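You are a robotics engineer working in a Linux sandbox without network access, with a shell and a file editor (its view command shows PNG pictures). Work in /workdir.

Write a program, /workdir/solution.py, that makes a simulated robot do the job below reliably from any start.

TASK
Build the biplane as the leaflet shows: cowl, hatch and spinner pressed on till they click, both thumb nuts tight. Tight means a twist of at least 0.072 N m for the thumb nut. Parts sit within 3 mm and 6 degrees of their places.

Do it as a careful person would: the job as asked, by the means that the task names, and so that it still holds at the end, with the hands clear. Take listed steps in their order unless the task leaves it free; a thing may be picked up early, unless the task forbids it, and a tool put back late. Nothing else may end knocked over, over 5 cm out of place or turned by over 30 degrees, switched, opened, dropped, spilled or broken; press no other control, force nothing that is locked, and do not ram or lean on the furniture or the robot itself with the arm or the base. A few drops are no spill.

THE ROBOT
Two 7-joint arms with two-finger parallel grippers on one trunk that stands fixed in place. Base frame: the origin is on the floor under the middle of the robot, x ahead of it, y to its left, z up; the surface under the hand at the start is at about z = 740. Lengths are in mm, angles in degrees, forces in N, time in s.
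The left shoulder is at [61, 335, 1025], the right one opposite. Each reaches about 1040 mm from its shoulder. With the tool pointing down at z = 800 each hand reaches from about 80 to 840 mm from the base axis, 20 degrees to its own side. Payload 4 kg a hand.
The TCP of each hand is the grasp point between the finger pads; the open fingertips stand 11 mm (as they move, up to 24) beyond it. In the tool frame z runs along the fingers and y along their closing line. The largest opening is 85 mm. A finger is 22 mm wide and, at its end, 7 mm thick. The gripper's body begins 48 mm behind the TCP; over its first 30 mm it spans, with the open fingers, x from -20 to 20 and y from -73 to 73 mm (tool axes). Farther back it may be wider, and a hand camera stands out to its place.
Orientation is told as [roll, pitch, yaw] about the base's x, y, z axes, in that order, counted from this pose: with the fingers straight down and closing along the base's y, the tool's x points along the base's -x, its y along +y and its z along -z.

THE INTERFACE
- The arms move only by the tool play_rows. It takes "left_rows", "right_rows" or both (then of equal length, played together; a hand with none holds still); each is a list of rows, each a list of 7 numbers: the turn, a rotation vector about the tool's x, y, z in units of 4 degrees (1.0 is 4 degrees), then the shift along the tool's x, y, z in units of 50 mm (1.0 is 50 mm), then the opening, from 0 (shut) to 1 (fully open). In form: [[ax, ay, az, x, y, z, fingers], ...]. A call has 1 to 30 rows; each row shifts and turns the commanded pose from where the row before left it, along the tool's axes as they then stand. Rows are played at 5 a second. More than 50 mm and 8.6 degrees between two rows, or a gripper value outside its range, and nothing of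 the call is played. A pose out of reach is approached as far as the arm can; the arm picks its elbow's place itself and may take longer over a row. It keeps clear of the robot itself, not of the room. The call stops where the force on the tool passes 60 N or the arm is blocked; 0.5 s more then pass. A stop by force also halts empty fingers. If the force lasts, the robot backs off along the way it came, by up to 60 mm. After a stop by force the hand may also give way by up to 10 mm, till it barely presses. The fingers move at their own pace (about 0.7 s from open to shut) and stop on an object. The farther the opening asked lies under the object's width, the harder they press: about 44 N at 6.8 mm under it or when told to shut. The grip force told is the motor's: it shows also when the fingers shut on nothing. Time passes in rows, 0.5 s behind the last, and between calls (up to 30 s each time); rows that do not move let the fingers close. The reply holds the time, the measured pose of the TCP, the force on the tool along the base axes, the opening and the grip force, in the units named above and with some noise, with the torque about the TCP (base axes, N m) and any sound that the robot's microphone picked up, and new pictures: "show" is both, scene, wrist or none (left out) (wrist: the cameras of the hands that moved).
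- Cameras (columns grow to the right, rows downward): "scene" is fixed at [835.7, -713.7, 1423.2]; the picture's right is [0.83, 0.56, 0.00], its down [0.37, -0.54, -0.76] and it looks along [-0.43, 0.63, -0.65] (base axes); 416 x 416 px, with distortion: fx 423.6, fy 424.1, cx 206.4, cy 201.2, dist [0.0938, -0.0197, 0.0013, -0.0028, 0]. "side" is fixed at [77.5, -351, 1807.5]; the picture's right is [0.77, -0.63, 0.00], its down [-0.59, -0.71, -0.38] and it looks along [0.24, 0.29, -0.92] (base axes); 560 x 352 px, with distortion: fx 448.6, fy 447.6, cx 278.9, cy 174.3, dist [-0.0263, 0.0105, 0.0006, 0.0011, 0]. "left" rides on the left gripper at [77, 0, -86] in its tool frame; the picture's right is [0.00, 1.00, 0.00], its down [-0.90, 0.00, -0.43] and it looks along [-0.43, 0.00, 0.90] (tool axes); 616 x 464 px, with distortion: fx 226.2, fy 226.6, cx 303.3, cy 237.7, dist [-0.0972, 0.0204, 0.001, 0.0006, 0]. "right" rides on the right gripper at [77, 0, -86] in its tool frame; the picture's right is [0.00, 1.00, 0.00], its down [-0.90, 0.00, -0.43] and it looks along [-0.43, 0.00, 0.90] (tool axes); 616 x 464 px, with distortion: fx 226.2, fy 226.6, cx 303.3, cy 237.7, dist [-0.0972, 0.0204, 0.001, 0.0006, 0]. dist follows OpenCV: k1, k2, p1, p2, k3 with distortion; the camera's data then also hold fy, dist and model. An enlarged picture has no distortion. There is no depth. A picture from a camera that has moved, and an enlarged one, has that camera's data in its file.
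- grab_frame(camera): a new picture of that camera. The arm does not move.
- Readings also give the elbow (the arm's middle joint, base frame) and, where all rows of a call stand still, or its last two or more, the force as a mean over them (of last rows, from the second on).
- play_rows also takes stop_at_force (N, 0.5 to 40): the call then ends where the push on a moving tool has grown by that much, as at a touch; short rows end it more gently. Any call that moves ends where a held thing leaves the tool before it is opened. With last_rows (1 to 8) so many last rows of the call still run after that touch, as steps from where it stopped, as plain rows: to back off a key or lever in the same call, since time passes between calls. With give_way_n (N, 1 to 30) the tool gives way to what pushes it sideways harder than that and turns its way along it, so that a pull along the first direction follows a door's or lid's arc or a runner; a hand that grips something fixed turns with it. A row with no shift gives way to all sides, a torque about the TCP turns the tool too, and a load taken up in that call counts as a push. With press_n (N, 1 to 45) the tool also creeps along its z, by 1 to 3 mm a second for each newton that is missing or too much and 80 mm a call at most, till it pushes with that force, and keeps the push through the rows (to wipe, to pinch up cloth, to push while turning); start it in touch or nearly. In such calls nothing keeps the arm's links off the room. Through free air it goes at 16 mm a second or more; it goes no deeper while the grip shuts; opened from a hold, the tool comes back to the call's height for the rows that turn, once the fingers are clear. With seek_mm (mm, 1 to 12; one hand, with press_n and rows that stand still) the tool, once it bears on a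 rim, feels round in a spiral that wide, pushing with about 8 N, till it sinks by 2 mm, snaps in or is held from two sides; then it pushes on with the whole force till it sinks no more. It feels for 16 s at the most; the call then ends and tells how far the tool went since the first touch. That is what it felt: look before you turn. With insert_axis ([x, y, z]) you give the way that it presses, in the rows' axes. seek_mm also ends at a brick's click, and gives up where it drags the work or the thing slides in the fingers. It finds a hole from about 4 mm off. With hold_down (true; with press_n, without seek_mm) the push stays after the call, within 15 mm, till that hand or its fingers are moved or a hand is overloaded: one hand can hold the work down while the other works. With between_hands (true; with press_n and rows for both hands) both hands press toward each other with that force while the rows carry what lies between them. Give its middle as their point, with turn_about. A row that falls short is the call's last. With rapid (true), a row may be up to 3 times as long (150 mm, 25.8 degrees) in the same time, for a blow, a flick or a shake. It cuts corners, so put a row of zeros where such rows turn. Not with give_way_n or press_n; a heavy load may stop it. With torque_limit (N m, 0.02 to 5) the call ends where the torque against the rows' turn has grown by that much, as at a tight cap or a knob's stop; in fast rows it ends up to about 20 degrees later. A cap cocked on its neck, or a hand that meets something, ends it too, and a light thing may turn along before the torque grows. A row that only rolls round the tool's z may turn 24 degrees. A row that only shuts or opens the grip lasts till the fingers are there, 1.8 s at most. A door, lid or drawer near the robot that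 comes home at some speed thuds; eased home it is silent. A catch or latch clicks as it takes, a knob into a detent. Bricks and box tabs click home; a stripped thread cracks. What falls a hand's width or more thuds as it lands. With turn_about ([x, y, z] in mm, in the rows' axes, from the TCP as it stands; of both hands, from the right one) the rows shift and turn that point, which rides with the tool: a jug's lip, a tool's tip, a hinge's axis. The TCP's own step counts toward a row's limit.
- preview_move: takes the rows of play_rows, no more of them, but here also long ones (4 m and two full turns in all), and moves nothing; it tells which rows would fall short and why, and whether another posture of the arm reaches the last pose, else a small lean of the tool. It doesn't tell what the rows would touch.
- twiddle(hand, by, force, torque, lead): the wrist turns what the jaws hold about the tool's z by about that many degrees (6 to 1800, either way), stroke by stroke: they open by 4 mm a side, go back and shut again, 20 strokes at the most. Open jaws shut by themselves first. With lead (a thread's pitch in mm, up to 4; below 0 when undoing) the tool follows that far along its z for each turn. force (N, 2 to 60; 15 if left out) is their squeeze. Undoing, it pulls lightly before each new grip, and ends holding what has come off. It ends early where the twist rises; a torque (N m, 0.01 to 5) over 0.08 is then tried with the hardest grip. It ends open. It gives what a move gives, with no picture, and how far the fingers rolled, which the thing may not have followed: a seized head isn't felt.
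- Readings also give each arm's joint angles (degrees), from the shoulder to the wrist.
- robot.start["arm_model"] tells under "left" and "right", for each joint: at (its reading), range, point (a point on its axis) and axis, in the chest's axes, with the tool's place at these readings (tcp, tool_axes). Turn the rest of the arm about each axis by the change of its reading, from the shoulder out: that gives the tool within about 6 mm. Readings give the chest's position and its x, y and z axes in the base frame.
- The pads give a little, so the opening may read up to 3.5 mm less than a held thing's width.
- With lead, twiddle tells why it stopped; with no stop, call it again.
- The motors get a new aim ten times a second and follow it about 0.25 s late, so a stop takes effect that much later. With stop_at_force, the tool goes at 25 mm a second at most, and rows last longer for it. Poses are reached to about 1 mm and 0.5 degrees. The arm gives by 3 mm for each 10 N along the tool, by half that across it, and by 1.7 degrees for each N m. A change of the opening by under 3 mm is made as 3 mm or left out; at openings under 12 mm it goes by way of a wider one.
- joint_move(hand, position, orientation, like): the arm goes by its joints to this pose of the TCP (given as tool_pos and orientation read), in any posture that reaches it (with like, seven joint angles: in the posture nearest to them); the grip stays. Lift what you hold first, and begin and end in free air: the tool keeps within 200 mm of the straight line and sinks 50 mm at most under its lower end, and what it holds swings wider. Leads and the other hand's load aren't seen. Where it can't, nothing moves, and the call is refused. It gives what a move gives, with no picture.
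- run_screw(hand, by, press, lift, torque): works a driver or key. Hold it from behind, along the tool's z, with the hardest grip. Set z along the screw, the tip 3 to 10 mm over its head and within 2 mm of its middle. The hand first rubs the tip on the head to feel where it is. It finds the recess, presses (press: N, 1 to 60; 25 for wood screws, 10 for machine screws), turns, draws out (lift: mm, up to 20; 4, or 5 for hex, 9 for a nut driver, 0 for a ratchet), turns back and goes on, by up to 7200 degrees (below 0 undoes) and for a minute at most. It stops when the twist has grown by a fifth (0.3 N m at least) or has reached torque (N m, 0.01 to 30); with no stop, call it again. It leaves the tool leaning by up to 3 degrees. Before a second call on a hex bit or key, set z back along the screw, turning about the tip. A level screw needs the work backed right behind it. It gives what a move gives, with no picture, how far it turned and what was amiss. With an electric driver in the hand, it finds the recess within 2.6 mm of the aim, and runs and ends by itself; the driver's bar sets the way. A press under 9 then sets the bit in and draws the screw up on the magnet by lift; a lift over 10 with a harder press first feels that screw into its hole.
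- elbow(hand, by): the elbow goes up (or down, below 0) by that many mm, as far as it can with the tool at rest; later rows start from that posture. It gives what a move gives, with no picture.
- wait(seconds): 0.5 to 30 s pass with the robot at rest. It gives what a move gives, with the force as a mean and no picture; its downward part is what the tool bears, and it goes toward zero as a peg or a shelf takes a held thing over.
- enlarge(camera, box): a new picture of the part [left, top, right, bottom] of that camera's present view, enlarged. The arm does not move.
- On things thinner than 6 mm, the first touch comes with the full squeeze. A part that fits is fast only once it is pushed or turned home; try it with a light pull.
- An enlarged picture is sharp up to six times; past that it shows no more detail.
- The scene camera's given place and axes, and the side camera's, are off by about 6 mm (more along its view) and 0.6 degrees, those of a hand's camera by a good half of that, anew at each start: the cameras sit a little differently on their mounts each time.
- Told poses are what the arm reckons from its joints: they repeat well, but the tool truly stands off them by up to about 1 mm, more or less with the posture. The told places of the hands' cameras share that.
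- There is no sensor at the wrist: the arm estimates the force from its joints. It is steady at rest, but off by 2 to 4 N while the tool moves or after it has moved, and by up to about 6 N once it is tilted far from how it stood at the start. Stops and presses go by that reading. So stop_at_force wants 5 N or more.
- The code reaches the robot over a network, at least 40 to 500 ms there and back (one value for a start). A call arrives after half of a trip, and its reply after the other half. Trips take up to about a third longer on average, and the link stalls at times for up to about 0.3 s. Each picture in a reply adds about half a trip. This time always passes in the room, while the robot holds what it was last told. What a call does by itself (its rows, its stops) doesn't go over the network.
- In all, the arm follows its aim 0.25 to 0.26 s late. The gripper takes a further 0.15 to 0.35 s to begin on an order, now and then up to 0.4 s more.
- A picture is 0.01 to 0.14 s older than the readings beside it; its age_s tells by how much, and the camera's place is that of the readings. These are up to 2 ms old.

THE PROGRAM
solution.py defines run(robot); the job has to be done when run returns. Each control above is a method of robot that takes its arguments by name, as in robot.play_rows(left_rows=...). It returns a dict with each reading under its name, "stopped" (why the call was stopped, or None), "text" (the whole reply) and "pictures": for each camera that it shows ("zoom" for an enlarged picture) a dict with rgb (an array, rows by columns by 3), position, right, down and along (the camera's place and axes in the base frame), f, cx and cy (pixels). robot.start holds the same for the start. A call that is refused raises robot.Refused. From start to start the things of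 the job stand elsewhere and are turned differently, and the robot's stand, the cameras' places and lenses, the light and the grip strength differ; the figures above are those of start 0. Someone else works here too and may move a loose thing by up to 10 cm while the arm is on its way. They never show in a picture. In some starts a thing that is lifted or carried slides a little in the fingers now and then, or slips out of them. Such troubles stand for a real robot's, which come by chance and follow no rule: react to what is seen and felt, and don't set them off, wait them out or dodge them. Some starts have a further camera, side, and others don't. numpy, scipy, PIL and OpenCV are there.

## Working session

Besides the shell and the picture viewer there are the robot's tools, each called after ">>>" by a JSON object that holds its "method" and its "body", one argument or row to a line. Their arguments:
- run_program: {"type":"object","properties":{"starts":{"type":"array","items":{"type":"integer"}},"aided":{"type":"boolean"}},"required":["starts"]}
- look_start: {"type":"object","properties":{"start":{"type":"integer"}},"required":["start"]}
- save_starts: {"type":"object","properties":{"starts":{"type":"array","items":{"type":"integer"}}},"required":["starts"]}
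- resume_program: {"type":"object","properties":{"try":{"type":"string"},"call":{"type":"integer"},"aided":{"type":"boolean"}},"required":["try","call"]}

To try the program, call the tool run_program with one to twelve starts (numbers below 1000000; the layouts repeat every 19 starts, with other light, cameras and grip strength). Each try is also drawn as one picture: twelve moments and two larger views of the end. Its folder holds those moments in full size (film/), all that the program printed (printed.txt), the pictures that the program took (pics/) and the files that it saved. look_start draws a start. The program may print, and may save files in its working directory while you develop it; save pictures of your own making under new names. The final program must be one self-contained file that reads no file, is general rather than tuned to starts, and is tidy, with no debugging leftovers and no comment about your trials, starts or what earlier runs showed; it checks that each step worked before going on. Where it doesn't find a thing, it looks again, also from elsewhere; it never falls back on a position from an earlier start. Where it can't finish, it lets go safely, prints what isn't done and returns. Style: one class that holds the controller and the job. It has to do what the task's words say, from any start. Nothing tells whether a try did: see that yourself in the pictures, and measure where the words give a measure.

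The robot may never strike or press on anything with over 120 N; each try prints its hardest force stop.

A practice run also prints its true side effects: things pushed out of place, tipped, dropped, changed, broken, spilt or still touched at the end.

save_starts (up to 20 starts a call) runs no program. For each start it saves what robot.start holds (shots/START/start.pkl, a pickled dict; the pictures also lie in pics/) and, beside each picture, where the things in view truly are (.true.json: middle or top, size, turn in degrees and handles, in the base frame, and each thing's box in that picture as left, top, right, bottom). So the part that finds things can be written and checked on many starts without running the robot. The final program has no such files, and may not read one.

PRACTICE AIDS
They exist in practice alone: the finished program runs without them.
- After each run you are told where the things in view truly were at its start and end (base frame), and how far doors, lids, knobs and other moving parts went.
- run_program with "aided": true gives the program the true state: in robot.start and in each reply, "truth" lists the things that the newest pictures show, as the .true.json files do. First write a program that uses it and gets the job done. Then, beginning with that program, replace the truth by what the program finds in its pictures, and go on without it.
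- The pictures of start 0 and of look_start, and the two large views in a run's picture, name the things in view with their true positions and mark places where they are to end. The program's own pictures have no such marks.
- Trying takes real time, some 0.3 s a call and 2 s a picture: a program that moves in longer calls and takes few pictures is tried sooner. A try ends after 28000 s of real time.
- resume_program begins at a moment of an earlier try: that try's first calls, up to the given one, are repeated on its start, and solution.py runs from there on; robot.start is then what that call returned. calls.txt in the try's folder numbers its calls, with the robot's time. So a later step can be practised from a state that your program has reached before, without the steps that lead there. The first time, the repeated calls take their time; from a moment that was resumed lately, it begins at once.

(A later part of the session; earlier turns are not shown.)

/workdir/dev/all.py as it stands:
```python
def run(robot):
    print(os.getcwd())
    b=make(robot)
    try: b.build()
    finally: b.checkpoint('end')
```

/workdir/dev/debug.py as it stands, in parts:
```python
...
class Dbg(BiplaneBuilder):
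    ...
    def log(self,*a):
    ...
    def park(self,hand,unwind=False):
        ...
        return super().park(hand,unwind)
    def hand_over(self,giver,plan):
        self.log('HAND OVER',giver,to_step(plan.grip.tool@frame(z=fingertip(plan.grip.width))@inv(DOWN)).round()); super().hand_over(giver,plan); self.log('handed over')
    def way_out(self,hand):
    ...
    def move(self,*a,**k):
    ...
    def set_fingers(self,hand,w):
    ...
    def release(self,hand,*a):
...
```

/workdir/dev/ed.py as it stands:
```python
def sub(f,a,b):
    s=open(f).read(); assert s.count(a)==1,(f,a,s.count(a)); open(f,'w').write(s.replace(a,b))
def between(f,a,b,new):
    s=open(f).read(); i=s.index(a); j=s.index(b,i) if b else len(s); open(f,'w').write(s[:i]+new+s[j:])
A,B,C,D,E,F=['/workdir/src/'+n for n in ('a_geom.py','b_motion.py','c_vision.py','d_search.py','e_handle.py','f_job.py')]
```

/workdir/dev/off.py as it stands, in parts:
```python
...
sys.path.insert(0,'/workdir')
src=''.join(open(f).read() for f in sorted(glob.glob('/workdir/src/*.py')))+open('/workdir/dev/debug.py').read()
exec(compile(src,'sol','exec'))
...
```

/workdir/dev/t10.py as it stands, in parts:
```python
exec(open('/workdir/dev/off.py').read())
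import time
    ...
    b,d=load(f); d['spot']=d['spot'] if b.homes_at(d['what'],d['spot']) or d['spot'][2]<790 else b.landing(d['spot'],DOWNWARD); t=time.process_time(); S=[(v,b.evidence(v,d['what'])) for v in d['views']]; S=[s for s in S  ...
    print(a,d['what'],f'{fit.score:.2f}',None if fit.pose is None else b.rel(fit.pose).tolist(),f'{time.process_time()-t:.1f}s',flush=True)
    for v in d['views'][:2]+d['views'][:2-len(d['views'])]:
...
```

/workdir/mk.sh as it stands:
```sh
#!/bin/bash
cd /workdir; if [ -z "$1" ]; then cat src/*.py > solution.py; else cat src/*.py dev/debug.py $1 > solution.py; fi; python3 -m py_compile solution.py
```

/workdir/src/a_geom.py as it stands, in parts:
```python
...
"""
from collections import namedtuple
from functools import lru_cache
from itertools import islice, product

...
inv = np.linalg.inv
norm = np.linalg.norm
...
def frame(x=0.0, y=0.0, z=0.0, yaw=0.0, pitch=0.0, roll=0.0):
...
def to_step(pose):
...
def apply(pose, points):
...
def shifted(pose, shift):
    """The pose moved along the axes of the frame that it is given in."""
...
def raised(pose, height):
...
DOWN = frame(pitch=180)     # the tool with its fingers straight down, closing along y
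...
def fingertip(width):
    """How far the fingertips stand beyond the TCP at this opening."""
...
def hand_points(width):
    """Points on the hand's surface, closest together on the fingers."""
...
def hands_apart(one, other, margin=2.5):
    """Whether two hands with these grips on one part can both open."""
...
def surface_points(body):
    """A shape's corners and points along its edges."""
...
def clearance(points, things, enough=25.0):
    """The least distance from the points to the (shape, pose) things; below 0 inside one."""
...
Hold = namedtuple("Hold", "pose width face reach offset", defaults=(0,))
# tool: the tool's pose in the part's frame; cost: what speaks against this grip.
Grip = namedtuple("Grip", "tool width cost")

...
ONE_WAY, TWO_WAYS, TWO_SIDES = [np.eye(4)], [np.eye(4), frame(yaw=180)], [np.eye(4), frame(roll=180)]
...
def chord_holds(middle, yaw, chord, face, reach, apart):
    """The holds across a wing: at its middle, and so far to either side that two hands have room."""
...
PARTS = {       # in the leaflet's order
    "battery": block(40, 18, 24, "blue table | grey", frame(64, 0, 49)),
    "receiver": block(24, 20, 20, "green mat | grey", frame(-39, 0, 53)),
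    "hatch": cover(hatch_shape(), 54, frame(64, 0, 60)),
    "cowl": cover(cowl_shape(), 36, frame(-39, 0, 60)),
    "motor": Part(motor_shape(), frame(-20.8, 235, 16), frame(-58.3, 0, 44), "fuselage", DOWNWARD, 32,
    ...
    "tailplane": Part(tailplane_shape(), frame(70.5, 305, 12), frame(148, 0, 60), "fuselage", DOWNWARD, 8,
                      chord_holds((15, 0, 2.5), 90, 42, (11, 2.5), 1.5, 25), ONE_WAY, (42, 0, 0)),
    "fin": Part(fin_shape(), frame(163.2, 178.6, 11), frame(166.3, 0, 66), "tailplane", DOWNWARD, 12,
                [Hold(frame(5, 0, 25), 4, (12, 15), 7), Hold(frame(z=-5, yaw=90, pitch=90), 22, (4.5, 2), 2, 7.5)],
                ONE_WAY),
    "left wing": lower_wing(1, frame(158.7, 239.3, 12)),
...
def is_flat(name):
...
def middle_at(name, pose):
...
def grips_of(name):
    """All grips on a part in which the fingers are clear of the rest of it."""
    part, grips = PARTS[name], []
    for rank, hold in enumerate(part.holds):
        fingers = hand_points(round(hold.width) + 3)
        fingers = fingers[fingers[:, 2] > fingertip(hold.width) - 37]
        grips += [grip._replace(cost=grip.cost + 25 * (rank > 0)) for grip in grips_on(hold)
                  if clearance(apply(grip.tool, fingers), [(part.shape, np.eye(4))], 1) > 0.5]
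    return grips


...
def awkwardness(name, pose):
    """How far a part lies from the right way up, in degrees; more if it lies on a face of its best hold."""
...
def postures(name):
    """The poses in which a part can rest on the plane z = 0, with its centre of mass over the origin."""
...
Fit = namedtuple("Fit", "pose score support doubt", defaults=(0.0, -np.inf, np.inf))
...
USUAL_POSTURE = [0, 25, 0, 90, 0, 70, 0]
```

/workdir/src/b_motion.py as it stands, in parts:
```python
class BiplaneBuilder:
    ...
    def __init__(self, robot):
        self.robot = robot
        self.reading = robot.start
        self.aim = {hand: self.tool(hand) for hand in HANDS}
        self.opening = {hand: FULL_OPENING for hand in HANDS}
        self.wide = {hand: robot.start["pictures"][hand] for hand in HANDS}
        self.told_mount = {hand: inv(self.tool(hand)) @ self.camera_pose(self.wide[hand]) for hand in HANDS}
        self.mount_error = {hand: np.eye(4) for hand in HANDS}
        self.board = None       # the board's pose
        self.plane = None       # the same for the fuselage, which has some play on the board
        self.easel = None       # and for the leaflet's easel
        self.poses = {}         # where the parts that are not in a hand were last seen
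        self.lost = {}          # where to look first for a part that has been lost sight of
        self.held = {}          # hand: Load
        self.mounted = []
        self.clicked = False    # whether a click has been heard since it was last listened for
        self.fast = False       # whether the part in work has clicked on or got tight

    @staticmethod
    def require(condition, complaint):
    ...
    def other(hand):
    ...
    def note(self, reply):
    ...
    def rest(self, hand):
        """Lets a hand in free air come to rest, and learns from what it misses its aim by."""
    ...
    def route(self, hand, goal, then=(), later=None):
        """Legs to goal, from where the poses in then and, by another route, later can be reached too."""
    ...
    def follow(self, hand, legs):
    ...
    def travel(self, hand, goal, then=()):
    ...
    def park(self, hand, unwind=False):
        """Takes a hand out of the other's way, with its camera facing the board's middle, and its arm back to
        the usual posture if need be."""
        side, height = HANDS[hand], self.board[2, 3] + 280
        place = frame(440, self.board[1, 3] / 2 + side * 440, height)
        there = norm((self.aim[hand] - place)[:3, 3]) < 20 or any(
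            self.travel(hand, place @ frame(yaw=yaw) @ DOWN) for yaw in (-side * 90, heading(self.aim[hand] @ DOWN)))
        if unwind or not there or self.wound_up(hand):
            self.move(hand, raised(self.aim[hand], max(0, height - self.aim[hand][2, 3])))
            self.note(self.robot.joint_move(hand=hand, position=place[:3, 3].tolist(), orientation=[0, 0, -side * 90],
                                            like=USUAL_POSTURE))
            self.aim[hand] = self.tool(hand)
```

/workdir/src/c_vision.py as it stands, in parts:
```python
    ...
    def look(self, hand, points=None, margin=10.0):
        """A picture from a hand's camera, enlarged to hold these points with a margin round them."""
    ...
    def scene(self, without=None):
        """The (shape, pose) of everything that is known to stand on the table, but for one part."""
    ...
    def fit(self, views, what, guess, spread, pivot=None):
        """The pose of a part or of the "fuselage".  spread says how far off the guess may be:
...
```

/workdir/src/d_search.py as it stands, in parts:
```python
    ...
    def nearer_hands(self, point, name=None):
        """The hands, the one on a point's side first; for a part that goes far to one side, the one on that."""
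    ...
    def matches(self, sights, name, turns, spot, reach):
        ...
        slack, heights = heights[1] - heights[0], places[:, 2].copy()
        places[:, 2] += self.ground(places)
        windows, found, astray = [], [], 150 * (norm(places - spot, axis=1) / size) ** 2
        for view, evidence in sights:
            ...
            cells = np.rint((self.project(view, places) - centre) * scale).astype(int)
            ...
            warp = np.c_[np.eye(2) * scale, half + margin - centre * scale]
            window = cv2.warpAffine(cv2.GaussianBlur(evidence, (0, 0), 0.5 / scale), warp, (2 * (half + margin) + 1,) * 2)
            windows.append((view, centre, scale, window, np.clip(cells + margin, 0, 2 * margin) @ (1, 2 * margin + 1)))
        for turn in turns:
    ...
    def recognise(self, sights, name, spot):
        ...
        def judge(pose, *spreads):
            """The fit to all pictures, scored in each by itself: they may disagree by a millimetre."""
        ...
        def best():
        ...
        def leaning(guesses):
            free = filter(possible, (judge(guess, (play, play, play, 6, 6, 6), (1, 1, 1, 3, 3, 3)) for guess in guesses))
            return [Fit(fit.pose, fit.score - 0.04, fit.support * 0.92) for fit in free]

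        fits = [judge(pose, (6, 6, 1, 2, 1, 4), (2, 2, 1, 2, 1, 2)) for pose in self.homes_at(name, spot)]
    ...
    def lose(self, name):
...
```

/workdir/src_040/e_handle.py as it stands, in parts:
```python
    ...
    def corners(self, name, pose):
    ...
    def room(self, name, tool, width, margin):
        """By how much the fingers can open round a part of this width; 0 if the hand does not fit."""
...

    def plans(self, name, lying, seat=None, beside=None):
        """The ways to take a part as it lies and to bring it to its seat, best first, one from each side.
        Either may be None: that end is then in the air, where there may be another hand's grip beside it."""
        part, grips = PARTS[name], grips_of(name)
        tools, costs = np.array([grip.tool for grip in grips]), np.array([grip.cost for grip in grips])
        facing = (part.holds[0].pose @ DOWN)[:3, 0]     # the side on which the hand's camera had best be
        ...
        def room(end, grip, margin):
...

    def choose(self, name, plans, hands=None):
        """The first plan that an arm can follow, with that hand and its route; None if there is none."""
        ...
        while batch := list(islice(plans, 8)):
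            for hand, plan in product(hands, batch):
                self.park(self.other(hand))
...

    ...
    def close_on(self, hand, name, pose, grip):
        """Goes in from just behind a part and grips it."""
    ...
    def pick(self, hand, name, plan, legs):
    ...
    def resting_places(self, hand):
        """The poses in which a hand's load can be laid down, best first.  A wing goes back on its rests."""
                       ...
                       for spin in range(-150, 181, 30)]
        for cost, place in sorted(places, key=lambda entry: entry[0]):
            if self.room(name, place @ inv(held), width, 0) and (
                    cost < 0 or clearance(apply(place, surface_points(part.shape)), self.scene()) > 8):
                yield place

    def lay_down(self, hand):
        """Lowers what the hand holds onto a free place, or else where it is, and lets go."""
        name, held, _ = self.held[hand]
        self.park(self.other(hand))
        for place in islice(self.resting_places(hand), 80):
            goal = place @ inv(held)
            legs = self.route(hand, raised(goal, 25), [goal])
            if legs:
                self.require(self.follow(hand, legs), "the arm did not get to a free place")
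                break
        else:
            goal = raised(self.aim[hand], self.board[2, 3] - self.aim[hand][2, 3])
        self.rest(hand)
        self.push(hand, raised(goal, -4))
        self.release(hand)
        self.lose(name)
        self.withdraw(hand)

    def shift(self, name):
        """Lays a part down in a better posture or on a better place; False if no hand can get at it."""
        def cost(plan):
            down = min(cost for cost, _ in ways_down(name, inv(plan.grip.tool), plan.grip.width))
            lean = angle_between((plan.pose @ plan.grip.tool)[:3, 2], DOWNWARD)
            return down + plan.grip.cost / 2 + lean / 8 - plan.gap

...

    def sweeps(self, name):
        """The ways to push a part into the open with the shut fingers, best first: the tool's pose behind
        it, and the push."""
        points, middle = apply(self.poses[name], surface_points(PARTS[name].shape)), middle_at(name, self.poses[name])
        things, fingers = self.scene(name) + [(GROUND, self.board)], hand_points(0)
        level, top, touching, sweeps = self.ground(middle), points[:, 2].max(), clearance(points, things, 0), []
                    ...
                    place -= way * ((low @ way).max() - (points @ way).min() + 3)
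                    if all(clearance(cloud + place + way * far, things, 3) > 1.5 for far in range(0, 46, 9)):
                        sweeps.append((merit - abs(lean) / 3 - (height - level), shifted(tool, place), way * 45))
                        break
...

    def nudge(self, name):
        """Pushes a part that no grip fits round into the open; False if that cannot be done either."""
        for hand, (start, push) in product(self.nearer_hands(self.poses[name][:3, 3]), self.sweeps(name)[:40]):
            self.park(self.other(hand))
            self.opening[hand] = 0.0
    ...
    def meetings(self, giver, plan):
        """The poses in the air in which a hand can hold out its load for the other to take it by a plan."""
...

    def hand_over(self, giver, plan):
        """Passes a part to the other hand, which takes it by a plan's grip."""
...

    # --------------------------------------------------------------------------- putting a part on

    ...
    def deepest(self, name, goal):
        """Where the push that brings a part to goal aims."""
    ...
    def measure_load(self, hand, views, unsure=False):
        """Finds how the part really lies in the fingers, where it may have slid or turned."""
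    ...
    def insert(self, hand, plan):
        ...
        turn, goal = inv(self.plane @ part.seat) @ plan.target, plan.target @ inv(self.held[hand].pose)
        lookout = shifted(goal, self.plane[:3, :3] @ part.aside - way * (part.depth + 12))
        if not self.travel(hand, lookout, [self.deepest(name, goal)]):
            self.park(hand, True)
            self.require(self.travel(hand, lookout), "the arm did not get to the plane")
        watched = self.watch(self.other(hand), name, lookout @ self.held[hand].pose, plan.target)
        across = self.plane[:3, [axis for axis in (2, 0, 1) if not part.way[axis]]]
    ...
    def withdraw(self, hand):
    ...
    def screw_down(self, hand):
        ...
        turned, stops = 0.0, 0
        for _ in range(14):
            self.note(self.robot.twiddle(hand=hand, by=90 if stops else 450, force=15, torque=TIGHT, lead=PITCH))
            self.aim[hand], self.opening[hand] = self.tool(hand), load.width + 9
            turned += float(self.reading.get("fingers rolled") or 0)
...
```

```bash
cd /workdir; cat > /tmp/e1.py <<'EOF'
exec(open('/workdir/dev/ed.py').read())
# 1, 2: holds
sub(A,'chord_holds((15, 0, 2.5), 90, 42, (11, 2.5), 1.5, 25)','chord_holds((15, 0, 2.5), 90, 42, (11, 2.5), 1.5, 15)')
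sub(A,'''                [Hold(frame(5, 0, 25), 4, (12, 15), 7), Hold(frame(z=-5, yaw=90, pitch=90), 22, (4.5, 2), 2, 7.5)],
                ONE_WAY),''','''                [Hold(frame(5, 0, 25), 4, (12, 15), 7), Hold(frame(z=-5, yaw=90, pitch=90), 22, (4.5, 2), 2, 7.5),
                 Hold(frame(z=-2), 4, (10, 8), 5)], ONE_WAY),''')
sub(A,'''# tool: the tool's pose in the part's frame; cost: what speaks against this grip.
Grip = namedtuple("Grip", "tool width cost")''','''# tool: the tool's pose in the part's frame; cost: what speaks against this grip; spare: whether it is on
# another hold than the best.
Grip = namedtuple("Grip", "tool width cost spare", defaults=(0, False))''')
sub(A,'grip._replace(cost=grip.cost + 25 * (rank > 0)) for','grip._replace(cost=grip.cost + 25 * (rank > 0), spare=rank > 0) for')
sub(E,'''    def plans(self, name, lying, seat=None, beside=None):''','''    def plans(self, name, lying, seat=None, beside=None, spare=False):''')
sub(E,'''        part, grips = PARTS[name], grips_of(name)
''','''        part, grips = PARTS[name], [grip for grip in grips_of(name) if grip.spare or not spare]
''')
sub(B,'''        self.fast = False       # whether the part in work has clicked on or got tight
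''','''        self.fast = False       # whether the part in work has clicked on or got tight
        self.goes = 0           # how many have been made at the part in work
''')
sub(E,'''    def choose(self, name, plans, hands=None):''','''    def varied(self, options):
        """Options in their order, but from a later one on when several goes have been to no avail."""
        first = max(0, self.goes - 3) % max(1, len(options))
        return options[first:] + options[:first]

    def choose(self, name, plans, hands=None):''')
sub(E,'for hand, plan in product(hands, batch):','for hand, plan in product(hands, self.varied(batch)):')
sub(F,'''        for _ in range(14):
            try:
                if troubled:''','''        for self.goes in range(14):
            try:
                if troubled:''')
# hand-over
between(E,'    def hand_over(self, giver, plan):','    # --------------------------------------------------------------------------- putting a part on','''    def takings(self, taker, name, beside):
        """The plans by which a hand can take a part over from the grip beside, and bring it to its seat."""
        plans = islice(self.plans(name, None, self.plane @ PARTS[name].seat, beside), 6)
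        return (plan for plan in plans if self.route(taker, self.deepest(name, plan.target @ plan.grip.tool)))

    def hand_over(self, giver):
        """Passes a part to the other hand, and gives that hand's plan."""
        taker, (name, held, width) = self.other(giver), self.held[giver]
        plans = self.takings(taker, name, Grip(inv(held), width))
        for plan, pose in ((plan, pose) for plan in plans for pose in self.meetings(giver, plan)):
            grasp = pose @ plan.grip.tool
            legs = self.route(taker, grasp @ frame(z=-130), [grasp], plan.target @ plan.grip.tool)
            if legs and self.travel(giver, pose @ inv(held), [pose @ inv(held) @ frame(z=-130)]):
                break
        else:
            raise RuntimeError(f"the hands cannot meet to turn the {name} over")
        self.opening[taker] = plan.grip.width + 16
        self.require(self.follow(taker, legs + [(grasp @ frame(z=-55), None)]), "the hands did not meet")
        self.rest(taker)
        pose = self.tool(giver) @ held
        self.measure_load(giver, [self.look(hand, self.corners(name, pose)) for hand in (taker, giver)], True)
        held = self.held[giver].pose
        self.require(hands_apart(plan.grip, Grip(inv(held), width), 0), f"the {name} lies askew in the fingers")
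        self.close_on(taker, name, self.tool(giver) @ held, plan.grip)
        del self.held[giver]
        self.set_fingers(giver, width + 12)
        self.withdraw(giver)
        self.move(giver, self.aim[giver] @ frame(z=-85))
        self.park(giver)
        return plan

    def turn_over(self, name):
        """Takes up a flat part that lies the wrong way up with one hand, and takes it over with the other.
        Gives that hand and its plan; None if it cannot be done."""
        for taker in self.nearer_hands(self.poses[name][:3, 3], name):
            giver = self.other(taker)
            self.park(giver)
            plans = islice(self.plans(name, self.poses[name], spare=True), 12)
            choice = self.choose(name, (plan for plan in plans if any(self.takings(taker, name, plan.grip))), [giver])
            if choice:
                self.pick(giver, name, *choice[1:])
                return taker, self.hand_over(giver)
        return None

''')
# 3: sweeps
sub(E,'''                    if all(clearance(cloud + place + way * far, things, 3) > 1.5 for far in range(0, 46, 9)):
''','''                    swept = np.concatenate([cloud + place + way * far for far in range(0, 46, 5)])
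                    if clearance(swept, things, 3) > 1.5 and clearance(swept, [part], 0) < -1.2:
''')
sub(E,'''        points, middle = apply(self.poses[name], surface_points(PARTS[name].shape)), middle_at(name, self.poses[name])
''','''        part = PARTS[name].shape, self.poses[name]
        points, middle = apply(part[1], surface_points(part[0])), middle_at(name, part[1])
''')
sub(E,'''        for hand, (start, push) in product(self.nearer_hands(self.poses[name][:3, 3]), self.sweeps(name)[:40]):
''','''        sweeps = self.varied(self.sweeps(name)[:40])
        for hand, (start, push) in product(self.nearer_hands(self.poses[name][:3, 3]), sweeps):
''')
# 4: park
sub(B,'''            self.note(self.robot.joint_move(hand=hand, position=place[:3, 3].tolist(), orientation=[0, 0, -side * 90],
                                            like=USUAL_POSTURE))
            self.aim[hand] = self.tool(hand)
''','''            for shift, yaw in product(((0, 0, 0), (90, 0, 90)), (-side * 90, 0, 180)):
                with suppress(self.robot.Refused):
                    self.note(self.robot.joint_move(hand=hand, position=(place[:3, 3] + shift).tolist(),
                                                    orientation=[0, 0, yaw], like=USUAL_POSTURE))
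                    self.aim[hand] = self.tool(hand)
                    return
            self.require(there, f"the {hand} arm finds no way aside")
''')
sub(A,'from collections import namedtuple\n','from collections import namedtuple\nfrom contextlib import suppress\n')
# 5, 7: laying down
between(E,'        for cost, place in sorted(places, key=lambda entry: entry[0]):','    def shift(self, name):','''        for cost, place in sorted(places, key=lambda entry: entry[0]):
            tool, load = place @ inv(held), apply(place, surface_points(part.shape))
            points = np.r_[load, apply(tool, hand_points(round(width) + 10))]
            if (self.room(name, tool, width, 0) and (cost < 0 or clearance(load, self.scene()) > 8)
                    and all(clearance(points + (0, 0, z), self.scene(), 6) > 5 for z in range(20, 140, 12))):
                yield place

    def lay_down(self, hand):
        """Lowers what the hand holds onto a free place, or else where it is, and lets go."""
        name, held, _ = self.held[hand]
        self.park(self.other(hand))
        blocked = []
        for place in islice(self.resting_places(hand), 120):
            goal, spot = place @ inv(held), middle_at(name, place)
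            legs = all(norm(spot - each) > 50 for each in blocked) and self.route(hand, raised(goal, 15), [goal])
            if legs and self.follow(hand, legs[:-1]):
                if self.move(hand, raised(goal, 15), 5, stop_at_force=10):
                    break
                blocked.append(spot)
        else:
            goal = raised(self.aim[hand], self.board[2, 3] - self.aim[hand][2, 3])
        self.rest(hand)
        self.push(hand, raised(goal, -4))
        self.release(hand)
        self.lose(name)
        self.withdraw(hand)

''')
# 6: lookouts
sub(E,'''        lookout = shifted(goal, self.plane[:3, :3] @ part.aside - way * (part.depth + 12))
        if not self.travel(hand, lookout, [self.deepest(name, goal)]):
            self.park(hand, True)
            self.require(self.travel(hand, lookout), "the arm did not get to the plane")
''','''        for unwind, forth in product((False, True), (1, -1, 0)):
            aside = self.plane[:3, :3] @ np.multiply(part.aside, (forth, 1, 1))
            lookout = shifted(goal, aside - way * (part.depth + 12))
            if unwind and forth == 1:
                self.park(hand, True)
            if self.travel(hand, lookout, [self.deepest(name, goal)]):
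                break
        else:
            raise RuntimeError("the arm did not get to the plane")
''')
sub('/workdir/dev/debug.py','''    def hand_over(self,giver,plan):
        self.log('HAND OVER',giver,to_step(plan.grip.tool@frame(z=fingertip(plan.grip.width))@inv(DOWN)).round()); super().hand_over(giver,plan); self.log('handed over')''','''    def hand_over(self,giver):
        self.log('HAND OVER',giver); plan=super().hand_over(giver); self.log('handed over',to_step(plan.grip.tool@frame(z=fingertip(plan.grip.width))@inv(DOWN)).round()); return plan''')
EOF
python3 /tmp/e1.py && ./mk.sh dev/all.py && cat dev/off.py && awk 'length>120{print FILENAME": "FNR}' src/*.py
```

```text
"""offline helpers: load a saved fit"""
import os; os.environ["OMP_NUM_THREADS"]=os.environ["OPENBLAS_NUM_THREADS"]="1"
import sys,pickle,glob,os
sys.path.insert(0,'/workdir')
src=''.join(open(f).read() for f in sorted(glob.glob('/workdir/src/*.py')))+open('/workdir/dev/debug.py').read()
exec(compile(src,'sol','exec'))
class R: n=0
def load(f,state=None):
    d=pickle.load(open(f,'rb')); b=Dbg.__new__(Dbg); b.__dict__.update(state or d['state']); b.robot=R; b.reading={'time':0}; b.quiet=True
    if not hasattr(b,'easel'): b.easel=easel_of(f,b)
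    b.held={h:Load(*l) for h,l in b.held.items()}
    d['views']=[View(*v)._replace(rgb=cv2.imdecode(v[1],1).astype(np.float32),hands=[(PARTS[s].shape if s in PARTS else hand_shape(s),p) for s,p in v[6]]) for v in d['views']]
    return b,d
def ortho(b,v,pose,x0,x1,y0,y1,res=0.1,grid=5):
    xs,ys=np.arange(x0,x1,res),np.arange(y0,y1,res)
    g=np.stack([*np.meshgrid(xs,ys),np.zeros((len(ys),len(xs)))],-1)
    px=b.project(v,apply(pose,g)).astype(np.float32)
    im=cv2.remap(v.rgb,px,None,cv2.INTER_CUBIC); im=np.ascontiguousarray((255*(np.clip(im,0,255)/255)**.75).astype(np.uint8)[:,:,::-1])
    if grid:
      for x in np.arange(np.ceil(x0/grid)*grid,x1,grid):
        cv2.putText(im,f'{x:g}',(int((x-x0)/res)-8,10),0,.35,(255,255,0),1)
        for y in np.arange(np.ceil(y0/grid)*grid,y1,grid): cv2.circle(im,(int(round((x-x0)/res)),int(round((y-y0)/res))),1,(255,255,0),-1)
      for y in np.arange(np.ceil(y0/grid)*grid,y1,grid): cv2.putText(im,f'{y:g}',(0,int((y-y0)/res)+4),0,.35,(255,255,0),1)
    return im

_easels={}
def easel_of(f,b):
    d=os.path.dirname(f)
    if d not in _easels:
        _easels[d]=b.board@frame(230,15,-12)
        for g in sorted(glob.glob(d+'/f*_search.pkl'))[:2]:
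            c,e=load(g); c.find_easel(e['views'][0]); _easels[d]=c.easel
    return _easels[d]
src/d_search.py: 98
src/d_search.py: 155
```

```bash
cd /workdir; cat > /tmp/e2.py <<'EOF'
exec(open('/workdir/dev/ed.py').read())
sub(D,'''            window = cv2.warpAffine(cv2.GaussianBlur(evidence, (0, 0), 0.5 / scale), warp, (2 * (half + margin) + 1,) * 2)
''','''            smooth = cv2.GaussianBlur(evidence, (0, 0), 0.5 / scale)
            window = cv2.warpAffine(smooth, warp, (2 * (half + margin) + 1,) * 2)
''')
sub(D,'''            free = filter(possible, (judge(guess, (play, play, play, 6, 6, 6), (1, 1, 1, 3, 3, 3)) for guess in guesses))
            return [Fit(fit.pose, fit.score - 0.04, fit.support * 0.92) for fit in free]
''','''            judged = (judge(guess, (play, play, play, 6, 6, 6), (1, 1, 1, 3, 3, 3)) for guess in guesses)
            return [Fit(fit.pose, fit.score - 0.04, fit.support * 0.92) for fit in filter(possible, judged)]
''')
EOF
python3 /tmp/e2.py; cat > dev/t12.py <<'EOF'
exec(open('/workdir/dev/off.py').read())
f=sorted(glob.glob('/workdir/runs/040_start152/f*_search.pkl'))[0]
b,d=load(f); b.goes=0
names=sys.argv[1].split(',')
def g(plan): return to_step(plan.grip.tool@frame(z=fingertip(plan.grip.width))@inv(DOWN)).round().astype(int).tolist()
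for name in names:
    order=list(PARTS); b.mounted=order[:order.index(name)]
    b.poses={n:b.plane@PARTS[n].seat for n in b.mounted}
    seat=b.plane@PARTS[name].seat
    for post in postures(name):
        lying=b.board@frame(-90,-200,0,30)@post; b.poses[name]=lying
        t=time.process_time()
        direct=list(islice(b.plans(name,lying,seat),3))
        print(name,'up',post[2,:3].round(2),'awk',round(awkwardness(name,lying)),'direct',[g(p) for p in direct],f'{time.process_time()-t:.1f}s')
        if not direct and is_flat(name):
            n=0
            for p in islice(b.plans(name,lying,spare=True),12):
                tk=list(islice(b.plans(name,None,seat,p.grip),2))
                if tk:
                    n+=1
                    if n<3: print('    giver',g(p),p.grip.width,'taker',[g(k) for k in tk])
            print('    ',n,'givers',f'{time.process_time()-t:.1f}s')
EOF
python3 dev/t12.py "fin,tailplane,left wing,left strut,upper wing"
```

```text
fin up [0. 1. 0.] awk 150 direct [] 0.6s
    giver [0, -2, -12, -69, 69, 69] 22 taker [[5, 0, 18, 0, 0, 0], [3, 0, 18, 0, 15, 0]]
    giver [0, -2, -12, -69, -69, -69] 22 taker [[5, 0, 18, 0, 0, 0], [3, 0, 18, 0, 15, 0]]
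     2 givers 0.7s
fin up [ 0. -1.  0.] awk 150 direct [] 0.0s
    giver [0, 2, -12, 69, -69, 69] 22 taker [[5, 0, 18, 0, 0, 0], [7, 0, 18, 0, -15, 0]]
    giver [0, 2, -12, 69, 69, -69] 22 taker [[5, 0, 18, 0, 0, 0], [3, 0, 18, 0, 15, 0]]
     2 givers 0.1s
fin up [ 0.9   0.   -0.43] awk 116 direct [] 0.5s
    giver [-4, 0, 0, 0, 120, 0] 4 taker [[2, 0, 19, 0, 30, 0], [3, 0, 18, 0, 15, 0]]
    giver [-4, 0, 1, 156, 0, 90] 4 taker [[2, 0, 19, 0, 30, 0], [3, 0, 18, 0, 15, 0]]
     12 givers 1.4s
tailplane up [0. 0. 1.] awk 0 direct [[15, 0, 1, 0, 0, 90], [15, 0, 1, 0, 0, -90], [15, -15, 3, 12, -12, 89]] 2.3s
tailplane up [-0.  0. -1.] awk 180 direct [] 0.0s
    giver [15, -15, 4, -127, 127, 0] 42 taker [[15, 10, 1, 0, 0, 90], [15, 14, 1, -24, 24, 88]]
    giver [15, -15, 4, 127, 127, 0] 42 taker [[15, 10, 1, 0, 0, 90], [15, 14, 1, -24, 24, 88]]
     6 givers 3.3s
tailplane up [-1.  0.  0.] awk 150 direct [] 0.0s
     0 givers 0.0s
tailplane up [1. 0. 0.] awk 150 direct [] 0.0s
     0 givers 0.0s
left wing up [0. 0. 1.] awk 0 direct [[5, 68, 0, 0, 0, -90], [5, 63, 0, 0, 0, 90]] 8.0s
left wing up [-0.  0. -1.] awk 180 direct [] 0.0s
    giver [5, 100, 6, 127, 127, 0] 58 taker [[5, 65, -3, -24, -24, -88], [5, 66, -4, -12, -12, -89]]
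    giver [5, 100, 6, -127, 127, 0] 58 taker [[5, 65, -3, -24, -24, -88], [5, 66, -4, -12, -12, -89]]
     12 givers 3.0s
left wing up [-1.    0.    0.04] awk 148 direct [] 0.0s
     0 givers 0.0s
left strut up [ 0.   -1.   -0.05] awk 153 direct [[0, -1, 29, 47, -47, 81], [0, -1, 29, 47, 47, -81]] 1.7s
left strut up [-1.  0.  0.] awk 90 direct [[5, 0, 50, 0, -45, 0], [8, 0, 50, 0, -60, 0], [8, 0, 50, -90, 0, 156]] 0.3s
upper wing up [0. 0. 1.] awk 0 direct [[5, 0, 0, 0, 0, 90], [5, 0, 0, 0, 0, -90]] 16.0s
upper wing up [-0.  0. -1.] awk 180 direct [] 0.0s
    giver [5, -45, 6, -127, 127, 0] 58 taker [[5, -3, -3, -24, 24, 88], [5, 3, -3, 24, -24, 88]]
    giver [5, -45, 6, 127, 127, 0] 58 taker [[5, 3, -3, 24, -24, 88], [5, -3, -3, -24, 24, 88]]
     12 givers 1.4s
upper wing up [ 0.48  0.   -0.88] awk 180 direct [] 0.0s
     0 givers 3.7s
upper wing up [0.86 0.   0.51] awk 111 direct [] 4.1s
     0 givers 5.3s
upper wing up [-1.    0.    0.04] awk 148 direct [] 0.0s
     0 givers 0.0s
```

```bash
cd /workdir; ./mk.sh dev/all.py; cp -r src src_041
```

```text
(no output)
```

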